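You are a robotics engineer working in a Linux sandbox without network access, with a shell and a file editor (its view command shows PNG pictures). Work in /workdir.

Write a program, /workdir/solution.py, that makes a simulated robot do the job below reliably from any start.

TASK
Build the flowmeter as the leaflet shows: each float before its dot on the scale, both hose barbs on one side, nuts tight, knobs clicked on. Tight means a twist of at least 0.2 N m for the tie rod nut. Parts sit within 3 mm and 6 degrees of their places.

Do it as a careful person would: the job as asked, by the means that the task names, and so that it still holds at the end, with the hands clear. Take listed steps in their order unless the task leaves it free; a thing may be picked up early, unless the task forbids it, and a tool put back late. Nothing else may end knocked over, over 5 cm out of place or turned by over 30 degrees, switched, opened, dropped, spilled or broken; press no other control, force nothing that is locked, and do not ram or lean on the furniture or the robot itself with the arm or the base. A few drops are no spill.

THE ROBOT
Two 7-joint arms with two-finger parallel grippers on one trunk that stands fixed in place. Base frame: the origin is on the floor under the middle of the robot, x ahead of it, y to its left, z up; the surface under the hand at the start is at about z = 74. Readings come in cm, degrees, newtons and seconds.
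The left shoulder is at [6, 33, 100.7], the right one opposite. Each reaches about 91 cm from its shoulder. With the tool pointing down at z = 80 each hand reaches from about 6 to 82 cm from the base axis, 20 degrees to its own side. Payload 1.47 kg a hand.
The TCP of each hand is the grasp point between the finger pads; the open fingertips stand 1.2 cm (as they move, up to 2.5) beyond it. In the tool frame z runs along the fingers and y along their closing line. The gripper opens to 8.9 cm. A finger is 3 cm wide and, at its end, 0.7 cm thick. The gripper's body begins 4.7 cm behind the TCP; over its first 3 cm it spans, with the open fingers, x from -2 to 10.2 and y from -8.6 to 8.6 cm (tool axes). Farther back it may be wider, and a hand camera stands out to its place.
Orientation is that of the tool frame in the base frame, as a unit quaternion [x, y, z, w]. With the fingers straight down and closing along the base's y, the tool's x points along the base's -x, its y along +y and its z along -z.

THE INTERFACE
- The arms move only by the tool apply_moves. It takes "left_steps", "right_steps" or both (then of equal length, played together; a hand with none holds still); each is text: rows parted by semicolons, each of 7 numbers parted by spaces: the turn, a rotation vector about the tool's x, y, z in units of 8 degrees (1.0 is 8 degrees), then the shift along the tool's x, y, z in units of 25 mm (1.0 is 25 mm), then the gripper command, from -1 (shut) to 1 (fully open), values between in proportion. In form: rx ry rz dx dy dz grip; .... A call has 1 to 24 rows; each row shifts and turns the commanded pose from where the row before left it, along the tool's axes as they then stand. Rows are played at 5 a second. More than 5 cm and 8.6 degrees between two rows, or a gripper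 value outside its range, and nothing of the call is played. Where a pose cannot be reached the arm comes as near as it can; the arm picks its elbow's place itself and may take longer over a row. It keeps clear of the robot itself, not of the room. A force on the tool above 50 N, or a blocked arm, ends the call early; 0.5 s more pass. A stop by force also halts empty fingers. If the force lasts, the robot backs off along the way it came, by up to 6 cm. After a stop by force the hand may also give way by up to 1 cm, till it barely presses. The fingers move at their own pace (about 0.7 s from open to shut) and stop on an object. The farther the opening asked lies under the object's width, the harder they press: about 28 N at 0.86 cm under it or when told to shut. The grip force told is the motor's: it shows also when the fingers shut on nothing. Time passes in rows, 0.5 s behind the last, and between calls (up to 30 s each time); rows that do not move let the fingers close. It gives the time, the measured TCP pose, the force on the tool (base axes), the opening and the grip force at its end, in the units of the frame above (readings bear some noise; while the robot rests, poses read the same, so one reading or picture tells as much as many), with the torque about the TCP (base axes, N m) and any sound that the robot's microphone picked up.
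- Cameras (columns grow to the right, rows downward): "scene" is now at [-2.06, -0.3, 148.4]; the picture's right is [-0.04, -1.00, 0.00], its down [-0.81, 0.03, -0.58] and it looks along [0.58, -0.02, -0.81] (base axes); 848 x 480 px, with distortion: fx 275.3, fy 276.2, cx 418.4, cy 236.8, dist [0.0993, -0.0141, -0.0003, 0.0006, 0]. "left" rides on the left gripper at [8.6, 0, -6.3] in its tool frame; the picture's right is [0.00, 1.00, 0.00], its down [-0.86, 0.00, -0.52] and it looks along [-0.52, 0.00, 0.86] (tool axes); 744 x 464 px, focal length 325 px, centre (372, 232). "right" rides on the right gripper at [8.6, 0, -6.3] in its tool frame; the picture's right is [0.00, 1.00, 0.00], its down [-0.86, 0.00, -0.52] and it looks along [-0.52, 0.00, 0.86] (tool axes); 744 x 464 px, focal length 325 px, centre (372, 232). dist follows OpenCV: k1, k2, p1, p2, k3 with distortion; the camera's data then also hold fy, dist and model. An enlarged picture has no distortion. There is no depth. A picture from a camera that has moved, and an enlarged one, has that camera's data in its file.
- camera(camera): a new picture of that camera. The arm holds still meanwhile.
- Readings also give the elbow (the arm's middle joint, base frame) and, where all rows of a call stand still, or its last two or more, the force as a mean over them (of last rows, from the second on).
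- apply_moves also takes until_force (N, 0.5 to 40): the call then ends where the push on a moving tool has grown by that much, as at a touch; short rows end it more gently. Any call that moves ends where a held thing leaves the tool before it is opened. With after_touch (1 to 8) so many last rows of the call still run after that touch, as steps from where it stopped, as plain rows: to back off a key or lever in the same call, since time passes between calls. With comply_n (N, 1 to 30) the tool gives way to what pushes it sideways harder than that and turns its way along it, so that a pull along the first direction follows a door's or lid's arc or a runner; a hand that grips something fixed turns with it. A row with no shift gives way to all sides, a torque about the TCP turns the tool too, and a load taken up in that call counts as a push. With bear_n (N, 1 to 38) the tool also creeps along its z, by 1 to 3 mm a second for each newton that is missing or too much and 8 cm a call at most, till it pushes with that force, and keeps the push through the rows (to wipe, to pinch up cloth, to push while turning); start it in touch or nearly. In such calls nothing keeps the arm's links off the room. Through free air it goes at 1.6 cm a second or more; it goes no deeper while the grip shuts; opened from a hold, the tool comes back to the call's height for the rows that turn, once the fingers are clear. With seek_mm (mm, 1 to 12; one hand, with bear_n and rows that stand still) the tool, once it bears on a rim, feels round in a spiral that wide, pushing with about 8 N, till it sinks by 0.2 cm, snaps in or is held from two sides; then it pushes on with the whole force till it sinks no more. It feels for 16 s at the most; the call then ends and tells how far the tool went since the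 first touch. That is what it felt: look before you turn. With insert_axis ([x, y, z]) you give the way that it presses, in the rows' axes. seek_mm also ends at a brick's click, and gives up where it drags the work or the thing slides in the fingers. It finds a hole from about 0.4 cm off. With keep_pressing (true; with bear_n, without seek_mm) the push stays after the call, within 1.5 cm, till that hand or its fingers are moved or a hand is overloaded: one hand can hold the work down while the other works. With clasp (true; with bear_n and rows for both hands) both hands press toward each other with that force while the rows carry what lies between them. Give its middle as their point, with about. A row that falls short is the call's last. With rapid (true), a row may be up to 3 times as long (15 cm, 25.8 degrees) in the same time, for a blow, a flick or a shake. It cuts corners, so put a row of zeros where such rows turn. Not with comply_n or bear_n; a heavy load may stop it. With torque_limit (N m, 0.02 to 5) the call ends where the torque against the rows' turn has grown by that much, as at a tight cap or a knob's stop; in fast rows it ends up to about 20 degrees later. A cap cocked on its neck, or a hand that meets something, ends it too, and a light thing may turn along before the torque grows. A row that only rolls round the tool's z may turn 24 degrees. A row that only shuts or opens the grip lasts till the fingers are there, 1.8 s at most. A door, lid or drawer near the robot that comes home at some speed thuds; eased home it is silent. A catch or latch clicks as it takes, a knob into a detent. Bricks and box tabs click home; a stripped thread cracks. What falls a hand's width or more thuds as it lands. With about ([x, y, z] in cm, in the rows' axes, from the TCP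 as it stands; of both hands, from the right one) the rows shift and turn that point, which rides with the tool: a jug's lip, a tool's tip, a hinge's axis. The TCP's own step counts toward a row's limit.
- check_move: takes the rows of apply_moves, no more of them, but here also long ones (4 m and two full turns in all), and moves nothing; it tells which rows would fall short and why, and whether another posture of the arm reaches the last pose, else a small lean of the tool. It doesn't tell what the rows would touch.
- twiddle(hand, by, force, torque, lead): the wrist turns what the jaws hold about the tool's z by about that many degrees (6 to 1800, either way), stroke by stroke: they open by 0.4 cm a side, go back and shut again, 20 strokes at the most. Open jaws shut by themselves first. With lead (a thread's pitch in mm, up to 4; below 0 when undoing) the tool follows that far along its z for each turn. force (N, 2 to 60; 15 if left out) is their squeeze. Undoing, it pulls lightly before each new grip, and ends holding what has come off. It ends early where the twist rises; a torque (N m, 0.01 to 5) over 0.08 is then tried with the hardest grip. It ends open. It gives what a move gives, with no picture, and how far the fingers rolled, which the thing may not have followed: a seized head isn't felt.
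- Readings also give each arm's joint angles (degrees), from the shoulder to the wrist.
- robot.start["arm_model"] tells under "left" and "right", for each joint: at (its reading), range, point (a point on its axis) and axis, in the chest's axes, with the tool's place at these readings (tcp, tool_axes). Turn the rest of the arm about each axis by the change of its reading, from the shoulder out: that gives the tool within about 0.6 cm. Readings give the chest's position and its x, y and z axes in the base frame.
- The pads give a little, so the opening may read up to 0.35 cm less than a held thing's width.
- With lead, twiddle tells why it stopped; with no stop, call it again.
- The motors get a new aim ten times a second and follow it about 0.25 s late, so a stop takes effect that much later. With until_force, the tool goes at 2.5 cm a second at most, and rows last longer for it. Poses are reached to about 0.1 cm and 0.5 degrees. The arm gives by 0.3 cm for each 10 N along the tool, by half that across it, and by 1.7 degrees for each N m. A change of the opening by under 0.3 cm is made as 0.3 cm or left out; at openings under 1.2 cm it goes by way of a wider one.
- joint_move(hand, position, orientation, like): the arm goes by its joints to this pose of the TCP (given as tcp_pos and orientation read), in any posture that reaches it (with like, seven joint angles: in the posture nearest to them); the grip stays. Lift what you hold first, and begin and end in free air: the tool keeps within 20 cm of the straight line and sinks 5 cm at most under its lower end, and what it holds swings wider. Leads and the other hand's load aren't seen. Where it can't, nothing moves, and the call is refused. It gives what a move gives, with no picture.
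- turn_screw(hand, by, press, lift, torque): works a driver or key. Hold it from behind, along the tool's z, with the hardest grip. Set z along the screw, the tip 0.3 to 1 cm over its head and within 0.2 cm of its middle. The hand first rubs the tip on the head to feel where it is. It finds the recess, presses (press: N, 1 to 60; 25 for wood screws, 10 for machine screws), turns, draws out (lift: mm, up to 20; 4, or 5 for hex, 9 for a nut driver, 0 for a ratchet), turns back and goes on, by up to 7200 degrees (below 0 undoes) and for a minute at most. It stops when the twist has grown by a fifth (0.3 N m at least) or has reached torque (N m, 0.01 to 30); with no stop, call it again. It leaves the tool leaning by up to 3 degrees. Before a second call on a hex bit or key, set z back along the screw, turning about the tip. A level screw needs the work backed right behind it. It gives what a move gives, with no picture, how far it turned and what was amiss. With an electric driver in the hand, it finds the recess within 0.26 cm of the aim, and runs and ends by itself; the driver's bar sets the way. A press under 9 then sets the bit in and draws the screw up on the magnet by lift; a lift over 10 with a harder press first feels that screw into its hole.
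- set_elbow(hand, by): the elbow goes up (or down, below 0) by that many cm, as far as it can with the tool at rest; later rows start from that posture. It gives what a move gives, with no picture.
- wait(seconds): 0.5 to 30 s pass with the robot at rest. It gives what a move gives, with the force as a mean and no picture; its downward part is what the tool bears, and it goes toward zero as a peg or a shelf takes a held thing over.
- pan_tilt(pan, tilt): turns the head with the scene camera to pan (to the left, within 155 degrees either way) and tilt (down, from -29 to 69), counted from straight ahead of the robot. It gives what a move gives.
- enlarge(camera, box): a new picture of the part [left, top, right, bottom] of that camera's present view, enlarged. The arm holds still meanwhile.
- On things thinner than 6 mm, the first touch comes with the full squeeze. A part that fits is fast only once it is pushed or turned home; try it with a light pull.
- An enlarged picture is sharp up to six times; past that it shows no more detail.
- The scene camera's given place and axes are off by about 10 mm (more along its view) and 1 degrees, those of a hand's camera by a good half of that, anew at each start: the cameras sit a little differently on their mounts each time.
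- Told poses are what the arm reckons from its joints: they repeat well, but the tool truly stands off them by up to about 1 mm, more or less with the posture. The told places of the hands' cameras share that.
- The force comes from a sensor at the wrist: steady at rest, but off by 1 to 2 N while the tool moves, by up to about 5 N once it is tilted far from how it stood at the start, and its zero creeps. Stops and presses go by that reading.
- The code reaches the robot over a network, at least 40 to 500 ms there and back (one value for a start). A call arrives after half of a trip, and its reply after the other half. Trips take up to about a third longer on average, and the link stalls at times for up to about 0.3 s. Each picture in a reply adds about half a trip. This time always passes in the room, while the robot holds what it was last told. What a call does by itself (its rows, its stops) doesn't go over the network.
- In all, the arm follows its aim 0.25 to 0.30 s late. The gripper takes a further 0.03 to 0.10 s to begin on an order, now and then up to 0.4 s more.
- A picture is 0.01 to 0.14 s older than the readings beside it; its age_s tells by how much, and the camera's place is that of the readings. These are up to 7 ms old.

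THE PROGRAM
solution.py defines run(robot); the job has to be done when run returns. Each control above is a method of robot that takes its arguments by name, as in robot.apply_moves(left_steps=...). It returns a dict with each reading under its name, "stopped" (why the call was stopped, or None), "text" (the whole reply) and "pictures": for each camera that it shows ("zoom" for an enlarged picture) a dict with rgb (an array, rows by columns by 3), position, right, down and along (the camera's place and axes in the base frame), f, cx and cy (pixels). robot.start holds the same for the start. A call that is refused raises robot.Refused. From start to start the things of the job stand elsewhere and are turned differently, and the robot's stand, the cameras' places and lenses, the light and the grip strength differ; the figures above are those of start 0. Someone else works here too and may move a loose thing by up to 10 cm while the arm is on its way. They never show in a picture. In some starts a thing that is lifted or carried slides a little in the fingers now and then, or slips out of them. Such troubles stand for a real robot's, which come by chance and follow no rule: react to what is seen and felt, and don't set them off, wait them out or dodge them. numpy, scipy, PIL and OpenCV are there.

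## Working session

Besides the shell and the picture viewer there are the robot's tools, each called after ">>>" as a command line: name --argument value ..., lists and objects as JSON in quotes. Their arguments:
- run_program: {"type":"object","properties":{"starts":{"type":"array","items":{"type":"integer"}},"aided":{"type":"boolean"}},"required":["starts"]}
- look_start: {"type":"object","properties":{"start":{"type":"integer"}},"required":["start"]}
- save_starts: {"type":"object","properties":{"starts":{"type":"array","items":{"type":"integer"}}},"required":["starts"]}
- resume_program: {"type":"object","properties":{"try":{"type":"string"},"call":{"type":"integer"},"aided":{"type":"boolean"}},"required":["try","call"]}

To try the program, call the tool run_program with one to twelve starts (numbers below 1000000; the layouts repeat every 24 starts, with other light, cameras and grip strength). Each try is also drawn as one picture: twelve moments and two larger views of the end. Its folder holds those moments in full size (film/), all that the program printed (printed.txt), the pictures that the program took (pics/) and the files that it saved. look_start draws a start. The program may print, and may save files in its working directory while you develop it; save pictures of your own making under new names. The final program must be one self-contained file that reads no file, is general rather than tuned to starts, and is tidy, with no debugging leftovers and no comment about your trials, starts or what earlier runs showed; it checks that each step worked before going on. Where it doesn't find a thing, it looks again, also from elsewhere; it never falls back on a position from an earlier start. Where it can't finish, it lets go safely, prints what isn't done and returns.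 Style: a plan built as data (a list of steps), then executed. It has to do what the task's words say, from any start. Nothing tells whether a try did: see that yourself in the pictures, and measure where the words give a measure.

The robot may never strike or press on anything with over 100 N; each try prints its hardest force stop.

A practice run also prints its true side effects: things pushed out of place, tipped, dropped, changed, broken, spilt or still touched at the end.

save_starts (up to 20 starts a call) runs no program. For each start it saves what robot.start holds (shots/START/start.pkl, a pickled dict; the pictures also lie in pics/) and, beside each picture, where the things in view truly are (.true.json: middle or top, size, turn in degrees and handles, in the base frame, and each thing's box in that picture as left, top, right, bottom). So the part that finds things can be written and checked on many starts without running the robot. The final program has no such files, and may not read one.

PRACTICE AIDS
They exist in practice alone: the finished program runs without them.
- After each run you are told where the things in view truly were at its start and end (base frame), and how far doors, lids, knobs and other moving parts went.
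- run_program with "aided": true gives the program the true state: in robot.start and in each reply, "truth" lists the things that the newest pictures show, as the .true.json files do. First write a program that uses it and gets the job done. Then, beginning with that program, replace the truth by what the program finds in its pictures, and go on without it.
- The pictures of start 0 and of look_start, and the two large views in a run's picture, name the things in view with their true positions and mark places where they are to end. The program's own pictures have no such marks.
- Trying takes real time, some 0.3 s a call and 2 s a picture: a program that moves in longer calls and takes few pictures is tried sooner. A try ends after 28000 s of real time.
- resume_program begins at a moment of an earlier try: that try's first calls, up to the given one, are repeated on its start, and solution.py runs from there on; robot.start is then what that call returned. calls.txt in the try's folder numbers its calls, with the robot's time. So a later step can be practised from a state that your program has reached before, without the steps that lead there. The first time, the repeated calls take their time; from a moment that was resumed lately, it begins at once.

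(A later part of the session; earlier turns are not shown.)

>>> run_program --starts '[11,13,19,20]' --aided true

```text
start 11: the program ran to its end; ended at 601 s after 237 calls; force stops 0; side effects: none; picture: runs/017_start11/film.png
truly, at the start (base frame, cm): flowmeter base middle [62.3, 14.0, 82.2], turned 88.0 degrees; seal cup middle [43.6, -19.1, 75.1], turned -60.0 degrees; flow tube middle [63.2, 43.6, 80.7], turned -91.0 degrees; blue float middle [44.8, 19.9, 75.1], turned -108.0 degrees; float stop middle [72.7, 6.2, 74.9], turned 109.0 degrees; seal cup middle [49.7, -25.1, 75.1], turned 138.0 degrees; flow tube middle [63.1, 37.1, 80.7], turned -91.0 degrees; red float middle [73.0, 21.7, 75.1], turned 97.0 degrees; float stop middle [72.3, 34.9, 74.9], turned 19.0 degrees; seal cup middle [79.9, -18.6, 75.1], turned -76.0 degrees; flow tube middle [63.0, 30.6, 80.7], turned -91.0 degrees; gold float middle [62.0, 56.2, 75.1], turned 172.0 degrees; float stop middle [68.3, 45.8, 74.9], turned -62.0 degrees; scale plate middle [64.3, -18.8, 79.9], turned -77.0 degrees; tube guard middle [58.8, -20.0, 79.9], turned -77.0 degrees; valve block middle [48.8, 4.5, 75.9], turned 120.0 degrees
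truly, at the end (base frame, cm): flowmeter base middle [56.0, 7.2, 82.2], turned 56.0 degrees; seal cup middle [53.6, 3.6, 77.3], turned 66.0 degrees; flow tube middle [49.7, 11.1, 75.0], turned -35.0 degrees; blue float middle [44.8, 19.9, 75.1], turned -108.0 degrees; float stop middle [72.7, 6.2, 74.9], turned 109.0 degrees; seal cup middle [55.7, 6.8, 77.3], turned -168.0 degrees; flow tube middle [53.6, 3.6, 81.9], turned -155.0 degrees; red float middle [73.0, 21.7, 75.1], turned 97.0 degrees; seal cup middle [57.9, 10.0, 77.3], turned 31.0 degrees; flow tube middle [55.7, 17.4, 75.6], turned 26.0 degrees; gold float middle [62.0, 56.2, 75.1], turned 172.0 degrees; scale plate middle [64.3, -18.8, 79.9], turned -77.0 degrees; tube guard middle [58.8, -20.0, 79.9], turned -77.0 degrees; valve block middle [60.4, 63.8, 75.9], turned -180.0 degrees; tie rod nut middle [64.0, -37.2, 74.7], turned 30.0 degrees; tie rod nut middle [58.0, -30.7, 74.7], turned -126.0 degrees
 way for the hand
[237 600s] scale plate: there is no free way for the hand
[237 600s] scale plate: there is no free way for the hand
[237 600s] scale plate: there is no free way for the hand
[237 600s] FAILED scale plate
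[237 600s] valve block: there is no free way for the hand
[237 600s] valve block: there is no free way for the hand
[237 600s] valve block: there is no free way for the hand
[237 600s] valve block: there is no free way for the hand
[237 600s] valve block: there is no free way for the hand
[237 600s] FAILED valve block
[237 600s] nut 1: there is no free way for the hand
[237 600s] nut 1: there is no free way for the hand
[237 600s] nut 1: there is no free way for the hand
[237 600s] nut 1: there is no free way for the hand
[237 600s] nut 1: there is no free way for the hand
[237 600s] FAILED nut 1
[237 600s] nut 2: there is no free way for the hand
[237 600s] nut 2: there is no free way for the hand
[237 600s] nut 2: there is no free way for the hand
[237 600s] nut 2: there is no free way for the hand
[237 600s] nut 2: there is no free way for the hand
[237 600s] FAILED nut 2
[237 600s] knob 1: there is no free way for the hand
[237 600s] knob 1: there is no free way for the hand
[237 600s] knob 1: there is no free way for the hand
[237 600s] knob 1: there is no free way for the hand
[237 600s] knob 1: there is no free way for the hand
[237 600s] FAILED knob 1
[237 600s] knob 2: there is no free way for the hand
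[237 600s] knob 2: there is no free way for the hand
[237 600s] knob 2: there is no free way for the hand
[237 600s] knob 2: there is no free way for the hand
[237 600s] knob 2: there is no free way for the hand
[237 600s] FAILED knob 2
[237 600s] knob 3: there is no free way for the hand
[237 600s] knob 3: there is no free way for the hand
[237 600s] knob 3: there is no free way for the hand
[237 600s] knob 3: there is no free way for the hand
[237 600s] knob 3: there is no free way for the hand
[237 600s] FAILED knob 3
[237 600s] stand back: there is no free way for the hand
[237 600s] stand back: there is no free way for the hand
[237 600s] stand back: there is no free way for the hand
[237 600s] stand back: there is no free way for the hand
[237 600s] stand back: there is no free way for the hand
[237 600s] FAILED stand back
[237 600s] failed: ['flow tube 2', 'flow tube 3', 'float 1', 'float stop 1', 'tube guard', 'scale plate', 'valve block', 'nut 1', 'nut 2', 'knob 1', 'knob 2', 'knob 3', 'stand back']
[237 600s] END cpu 169

start 13: the program ran to its end; ended at 2943 s after 1498 calls; force stops 0; side effects: none; picture: runs/017_start13/film.png
truly, at the start (base frame, cm): flowmeter base middle [58.6, -5.0, 82.2], turned -161.0 degrees; seal cup middle [56.2, -44.6, 75.1], turned -54.0 degrees; flow tube middle [55.2, 29.7, 80.7], turned -95.0 degrees; blue float middle [67.0, 8.6, 75.1], turned -75.0 degrees; float stop middle [40.1, 37.2, 74.9], turned 133.0 degrees; seal cup middle [48.3, -19.5, 75.1], turned -168.0 degrees; flow tube middle [54.7, 23.2, 80.7], turned -95.0 degrees; red float middle [34.2, 29.1, 75.1], turned 60.0 degrees; float stop middle [72.4, 7.8, 74.9], turned -120.0 degrees; seal cup middle [34.8, -31.0, 75.1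], turned 84.0 degrees; flow tube middle [54.1, 16.7, 80.7], turned -95.0 degrees; gold float middle [69.6, 22.7, 75.1], turned 116.0 degrees; float stop middle [68.7, 32.6, 74.9], turned 92.0 degrees; scale plate middle [68.3, -27.8, 79.9], turned -120.0 degrees; tube guard middle [63.5, -24.9, 79.9], turned -120.0 degrees; valve block middle [36.1, 0.5, 75.9], turned 88.0 degrees
truly, at the end (base frame, cm): flowmeter base middle [52.2, -5.3, 82.2], turned -173.0 degrees; seal cup middle [56.5, -4.7, 77.3], turned -77.0 degrees; flow tube middle [61.9, 16.3, 75.0], turned -174.0 degrees; blue float middle [56.5, -4.7, 80.3], turned -68.0 degrees; float stop middle [63.4, 31.2, 75.0], turned 154.0 degrees; seal cup middle [59.9, -11.9, 75.3], turned 46.0 degrees; flow tube middle [52.7, -5.1, 81.8], turned 155.0 degrees; red float middle [52.8, -5.2, 80.3], turned 41.0 degrees; seal cup middle [52.7, -5.2, 77.3], turned 87.0 degrees; flow tube middle [56.6, -4.7, 81.8], turned -113.0 degrees; gold float middle [69.6, 22.7, 75.1], turned 116.0 degrees; scale plate middle [56.1, -45.1, 79.3], turned 150.0 degrees; tube guard middle [52.4, -2.5, 81.5], turned -173.0 degrees; valve block middle [51.7, -5.3, 89.2], turned -173.0 degrees; tie rod nut middle [60.6, -4.3, 90.4], turned 157.0 degrees; tie rod nut middle [34.8, -20.4, 74.7], turned -110.0 degrees
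ube share 0.26 at [60.82 18.71  1.52] in base [-10.93 -22.81   1.47]
[426 1025s] flow tube 2: the held thing left the tool
[481 1180s] flow tube 2: there is no way to move the flow tube
[556 1326s] float 1: the fingers met something on their way down to the blue float
[572 1355s] DROP blue float share 0.47 at [55.99  3.43  6.32] in base [-4.38 -8.2   6.33]
[574 1359s] float 1: the held thing left the tool
[648 1504s] DROP red float share 0.14 at [35.52 20.1   2.19] in base [ 13.94 -27.24   2.15]
[650 1508s] float 2: the held thing left the tool
[681 1568s] float stop 1: the float stop is not where it was
[686 1588s] float stop 1: the float stop is not where it was
[713 1643s] float stop 2: the float stop is not where it was
[721 1657s] DROP float stop share 0.41 at [62.17 25.36  1.52] in base [-13.15 -29.28   1.57]
[723 1663s] float stop 2: the held thing left the tool
[729 1680s] float stop 2: the float stop is not where it was
[882 1944s] scale plate: the scale plate does not go in
[984 2096s] scale plate: the scale plate does not go in
[1086 2248s] scale plate: the scale plate does not go in
[1185 2399s] scale plate: the scale plate does not go in
[1286 2549s] scale plate: the scale plate does not go in
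[1286 2549s] FAILED scale plate
[1327 2627s] DROP nut share 0.17 at [ 51.17 -27.45   2.9 ] in base [ 4.11 21.83  2.92]
[1329 2630s] nut 1: the held thing left the tool
[1355 2691s] nut 1: the nut has not become tight
[1362 2701s] nut 1: the fingers did not close on the nut
[1371 2714s] nut 1: the fingers did not close on the nut
[1380 2727s] nut 1: the fingers did not close on the nut
[1380 2727s] FAILED nut 1
[1392 2752s] nut 2: the fingers did not close on the nut
[1400 2763s] nut 2: the fingers did not close on the nut
[1408 2776s] nut 2: the fingers did not close on the nut
[1416 2788s] nut 2: the fingers did not close on the nut
[1424 2803s] nut 2: the fingers did not close on the nut
[1424 2803s] FAILED nut 2
[1462 2867s] DROP knob share 0.33 at [48.14  4.59  8.65] in base [  3.44 -10.35   8.64]
[1464 2870s] knob 2: the held thing left the tool
[1497 2921s] knob 3: there is no way to get at the knob
[1497 2921s] knob 3: there is no way to get at the knob
[1497 2921s] knob 3: there is no way to get at the knob
[1497 2921s] knob 3: there is no way to get at the knob
[1497 2921s] knob 3: there is no way to get at the knob
[1497 2921s] FAILED knob 3
[1498 2942s] failed: ['seal cup 3', 'scale plate', 'nut 1', 'nut 2', 'knob 3']
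[1498 2942s] END cpu 546

start 19: the program ran to its end; ended at 2373 s after 850 calls; force stops 0; side effects: none; picture: runs/017_start19/film.png
truly, at the start (base frame, cm): flowmeter base middle [48.5, -4.5, 82.2], turned -88.0 degrees; seal cup middle [58.8, -6.9, 75.1], turned 104.0 degrees; flow tube middle [50.0, 29.0, 80.7], turned -90.0 degrees; blue float middle [42.3, 36.0, 75.1], turned 180.0 degrees; float stop middle [65.2, 30.9, 74.9], turned -131.0 degrees; seal cup middle [29.3, -21.8, 75.1], turned 169.0 degrees; flow tube middle [50.0, 22.5, 80.7], turned -90.0 degrees; red float middle [56.8, -1.3, 75.1], turned -37.0 degrees; float stop middle [63.4, 1.4, 74.9], turned -116.0 degrees; seal cup middle [39.5, -41.8, 75.1], turned 175.0 degrees; flow tube middle [50.0, 16.0, 80.7], turned -90.0 degrees; gold float middle [42.9, 39.3, 75.1], turned -103.0 degrees; float stop middle [64.9, 16.7, 74.9], turned 31.0 degrees; scale plate middle [63.4, -30.5, 79.9], turned -80.0 degrees; tube guard middle [57.9, -31.4, 79.9], turned -80.0 degrees; valve block middle [38.2, -0.4, 75.9], turned 97.0 degrees
truly, at the end (base frame, cm): flowmeter base middle [48.5, -4.5, 82.2], turned -88.0 degrees; seal cup middle [48.4, -4.0, 77.3], turned 136.0 degrees; flow tube middle [48.5, -7.8, 81.8], turned 152.0 degrees; blue float middle [42.3, 36.0, 75.1], turned 180.0 degrees; float stop middle [35.8, -20.5, 74.9], turned 167.0 degrees; seal cup middle [48.6, -7.8, 77.3], turned 173.0 degrees; flow tube middle [48.4, -4.0, 81.8], turned -119.0 degrees; red float middle [48.5, -3.9, 80.3], turned -88.0 degrees; float stop middle [63.4, 3.6, 75.0], turned 178.0 degrees; seal cup middle [41.6, -3.2, 75.1], turned 64.0 degrees; gold float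 middle [48.4, -7.8, 80.3], turned -157.0 degrees; float stop middle [48.4, -4.0, 87.3], turned 20.0 degrees; scale plate middle [51.2, -3.9, 81.5], turned -88.0 degrees; tube guard middle [39.4, -12.4, 74.9], turned -86.0 degrees; valve block middle [48.4, -5.1, 89.2], turned -88.0 degrees; tie rod nut middle [41.1, -1.0, 75.3], turned 34.0 degrees
ve the seal cup
[87 321s] seal cup 1: there is no way to move the seal cup
[87 321s] FAILED seal cup 1
[98 349s] seal cup 2: the fingers did not close on the seal cup
[107 372s] seal cup 2: the seal cup is not where it was
[181 510s] DROP flow tube share 0.61 at [50.37 -0.56 12.79] in base [-3.37  2.1  12.86]
[183 515s] flow tube 3: the held thing left the tool
[292 750s] DROP float stop share 0.79 at [52.61  0.54 12.06] in base [-4.4   4.34 12.11]
[294 756s] float stop 2: the held thing left the tool
[344 897s] float stop 2: the left hand did not arrive: stopped in row 9 (left hand): the held thing left the tool; the commanded pose is now the measured one
[383 989s] float stop 2: the float stop is not where it was
[427 1098s] DROP float stop share 0.12 at [60.48  2.76  1.5 ] in base [-6.36 12.34  1.58]
[429 1102s] float stop 3: the held thing left the tool
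[459 1193s] float stop 3: the float stop is not where it was
[471 1232s] float stop 3: the float stop is not where it was
[475 1254s] float stop 3: a pose is out of reach
[476 1267s] float stop 3: a pose is out of reach
[476 1267s] FAILED float stop 3
[487 1291s] tube guard: the right hand did not arrive: it fell short
[489 1294s] tube guard: the right hand did not arrive: stopped in row 8 (right hand): the held thing left the tool; the commanded pose is now the measured one
[524 1382s] tube guard: no tube guard is to be found
[556 1464s] tube guard: no tube guard is to be found
[590 1551s] tube guard: no tube guard is to be found
[590 1551s] FAILED tube guard
[645 1666s] nut 1: the nut has slipped out of the fingers
[657 1686s] DROP nut share 0.85 at [43.49 -0.96 17.04] in base [-3.35 -4.92 17.01]
[659 1692s] nut 1: the held thing left the tool
[733 2065s] nut 2: there is no way to move the nut
[762 2137s] nut 2: there is no way to get at the nut
[762 2137s] nut 2: there is no way to get at the nut
[762 2137s] nut 2: there is no way to get at the nut
[762 2137s] nut 2: there is no way to get at the nut
[762 2137s] FAILED nut 2
[842 2298s] DROP knob share 0.67 at [ 38.84 -10.36   5.63] in base [ 6.06 -9.87  5.64]
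[844 2304s] knob 3: the held thing left the tool
[849 2337s] knob 3: the knob is not where it was
[849 2337s] knob 3: there is no way to get at the knob
[849 2337s] knob 3: there is no way to get at the knob
[849 2337s] knob 3: there is no way to get at the knob
[849 2337s] FAILED knob 3
[850 2373s] failed: ['seal cup 1', 'float stop 3', 'tube guard', 'nut 2', 'knob 3']
[850 2373s] END cpu 769

start 20: the program ran to its end; ended at 17 s after 9 calls; force stops 0; side effects: none; picture: runs/017_start20/film.png
truly, at the start (base frame, cm): flowmeter base middle [52.2, -11.6, 82.2], turned -89.0 degrees; seal cup middle [33.7, -39.5, 75.1], turned 127.0 degrees; flow tube middle [51.6, 17.8, 80.7], turned -92.0 degrees; blue float middle [58.1, 3.0, 75.1], turned 20.0 degrees; float stop middle [36.3, 26.3, 74.9], turned -31.0 degrees; flow tube middle [51.4, 11.3, 80.7], turned -92.0 degrees; red float middle [60.9, -3.8, 75.1], turned 41.0 degrees; float stop middle [27.6, -19.3, 74.9], turned -20.0 degrees; seal cup middle [61.3, -20.6, 75.1], turned -161.0 degrees; flow tube middle [51.1, 4.8, 80.7], turned -92.0 degrees; gold float middle [29.4, 6.1, 75.1], turned -31.0 degrees; float stop middle [59.6, 26.9, 74.9], turned 66.0 degrees; scale plate middle [57.3, -43.4, 79.9], turned -90.0 degrees; tube guard middle [51.7, -43.4, 79.9], turned -90.0 degrees; valve block middle [41.4, -23.6, 75.9], turned -79.0 degrees; tie rod nut middle [40.8, -41.4, 74.7], turned -154.0 degrees
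truly, at the end (base frame, cm): flowmeter base middle [52.2, -11.6, 82.2], turned -89.0 degrees; seal cup middle [33.7, -39.5, 75.1], turned 127.0 degrees; flow tube middle [51.6, 17.8, 80.7], turned -92.0 degrees; blue float middle [58.1, 3.0, 75.1], turned 20.0 degrees; float stop middle [36.3, 26.3, 74.9], turned -31.0 degrees; seal cup middle [29.2, -48.4, 75.1], turned -19.0 degrees; flow tube middle [51.4, 11.3, 80.7], turned -92.0 degrees; red float middle [60.9, -3.8, 75.1], turned 41.0 degrees; float stop middle [27.6, -19.3, 74.9], turned -20.0 degrees; seal cup middle [61.3, -20.6, 75.1], turned -161.0 degrees; flow tube middle [51.1, 4.8, 80.7], turned -92.0 degrees; gold float middle [29.4, 6.1, 75.1], turned -31.0 degrees; float stop middle [59.6, 26.9, 74.9], turned 66.0 degrees; scale plate middle [57.3, -43.4, 79.9], turned -90.0 degrees; tube guard middle [51.7, -43.4, 79.9], turned -90.0 degrees; valve block middle [41.4, -23.6, 75.9], turned -79.0 degrees
is no free way for the hand
[9 17s] FAILED tube guard
[9 17s] scale plate: there is no free way for the hand
[9 17s] scale plate: there is no free way for the hand
[9 17s] scale plate: there is no free way for the hand
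[9 17s] scale plate: there is no free way for the hand
[9 17s] scale plate: there is no free way for the hand
[9 17s] FAILED scale plate
[9 17s] valve block: there is no free way for the hand
[9 17s] valve block: there is no free way for the hand
[9 17s] valve block: there is no free way for the hand
[9 17s] valve block: there is no free way for the hand
[9 17s] valve block: there is no free way for the hand
[9 17s] FAILED valve block
[9 17s] nut 1: there is no free way for the hand
[9 17s] nut 1: there is no free way for the hand
[9 17s] nut 1: there is no free way for the hand
[9 17s] nut 1: there is no free way for the hand
[9 17s] nut 1: there is no free way for the hand
[9 17s] FAILED nut 1
[9 17s] nut 2: there is no free way for the hand
[9 17s] nut 2: there is no free way for the hand
[9 17s] nut 2: there is no free way for the hand
[9 17s] nut 2: there is no free way for the hand
[9 17s] nut 2: there is no free way for the hand
[9 17s] FAILED nut 2
[9 17s] knob 1: there is no free way for the hand
[9 17s] knob 1: there is no free way for the hand
[9 17s] knob 1: there is no free way for the hand
[9 17s] knob 1: there is no free way for the hand
[9 17s] knob 1: there is no free way for the hand
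[9 17s] FAILED knob 1
[9 17s] knob 2: there is no free way for the hand
[9 17s] knob 2: there is no free way for the hand
[9 17s] knob 2: there is no free way for the hand
[9 17s] knob 2: there is no free way for the hand
[9 17s] knob 2: there is no free way for the hand
[9 17s] FAILED knob 2
[9 17s] knob 3: there is no free way for the hand
[9 17s] knob 3: there is no free way for the hand
[9 17s] knob 3: there is no free way for the hand
[9 17s] knob 3: there is no free way for the hand
[9 17s] knob 3: there is no free way for the hand
[9 17s] FAILED knob 3
[9 17s] stand back: there is no free way for the hand
[9 17s] stand back: there is no free way for the hand
[9 17s] stand back: there is no free way for the hand
[9 17s] stand back: there is no free way for the hand
[9 17s] stand back: there is no free way for the hand
[9 17s] FAILED stand back
[9 17s] failed: ['look round', 'seal cup 1', 'seal cup 2', 'seal cup 3', 'tube guard', 'scale plate', 'valve block', 'nut 1', 'nut 2', 'knob 1', 'knob 2', 'knob 3', 'stand back']
[9 17s] END cpu 33
```

```bash
cd /workdir && ls && wc -l src/* && ls runs | tail -20 && cat build.py
```

```text
build.py
dev
mont.py
old
pics
runs
shots
solution.py
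src
start0
tmp
   272 src/01_geometry.py
   175 src/02_parts.py
   261 src/03_fitting.py
   348 src/04_finding.py
    68 src/05_kinematics.py
   501 src/06_planning.py
   165 src/07_arm.py
   200 src/08_cell.py
   431 src/09_skills.py
    63 src/10_plan.py
  2484 total
015_start24
015_start26
015_start28
015_start31
015_start32
015_start33
015_start36
015_start38
015_start40
015_start41
015_start45
015_start46
016_start1
016_start3
016_start5
016_start6
017_start11
017_start13
017_start19
017_start20
"""build.py [final] [first=STEP] [last=STEP] [skip=a,b] [from=RUNDIR]"""
import glob,sys,pickle,base64,zlib,re
o=dict(a.split('=') if '=' in a else (a,1) for a in sys.argv[1:])
s=''.join(open(f).read() for f in sorted(glob.glob('/workdir/src/[0-9]*.py')))
if 'final' in o:
    s=s.replace("    steps = begin(builder, PLAN)  # DEV\n","").replace("for step in steps:","for step in PLAN:").replace("enumerate(steps)","enumerate(PLAN)")
    s=''.join(l for l in s.splitlines(True) if not l.rstrip().endswith('# DEV'))
else:
    res=None
    if 'from' in o:
        d=pickle.load(open(glob.glob('/workdir/runs/'+o['from']+'*/rec.pkl')[0],'rb'))['states'][o['first']]; res=base64.b64encode(zlib.compress(pickle.dumps(d))).decode(); print('resume at call',d['calls'])
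    s+=open('/workdir/dev/hooks.py').read()+'RESUME, FIRST, LAST, SKIP = %r, %r, %r, %r\n'%(res,o.get('first'),o.get('last'),[k for k in o.get('skip','').split(',') if k])
if 'with' in o:
    s+=''.join(open('/workdir/dev/%s.py'%k).read() for k in o['with'].split(','))
open('/workdir/solution.py','w').write(s); compile(s,'s','exec'); print(len(s.splitlines()),'lines')
```

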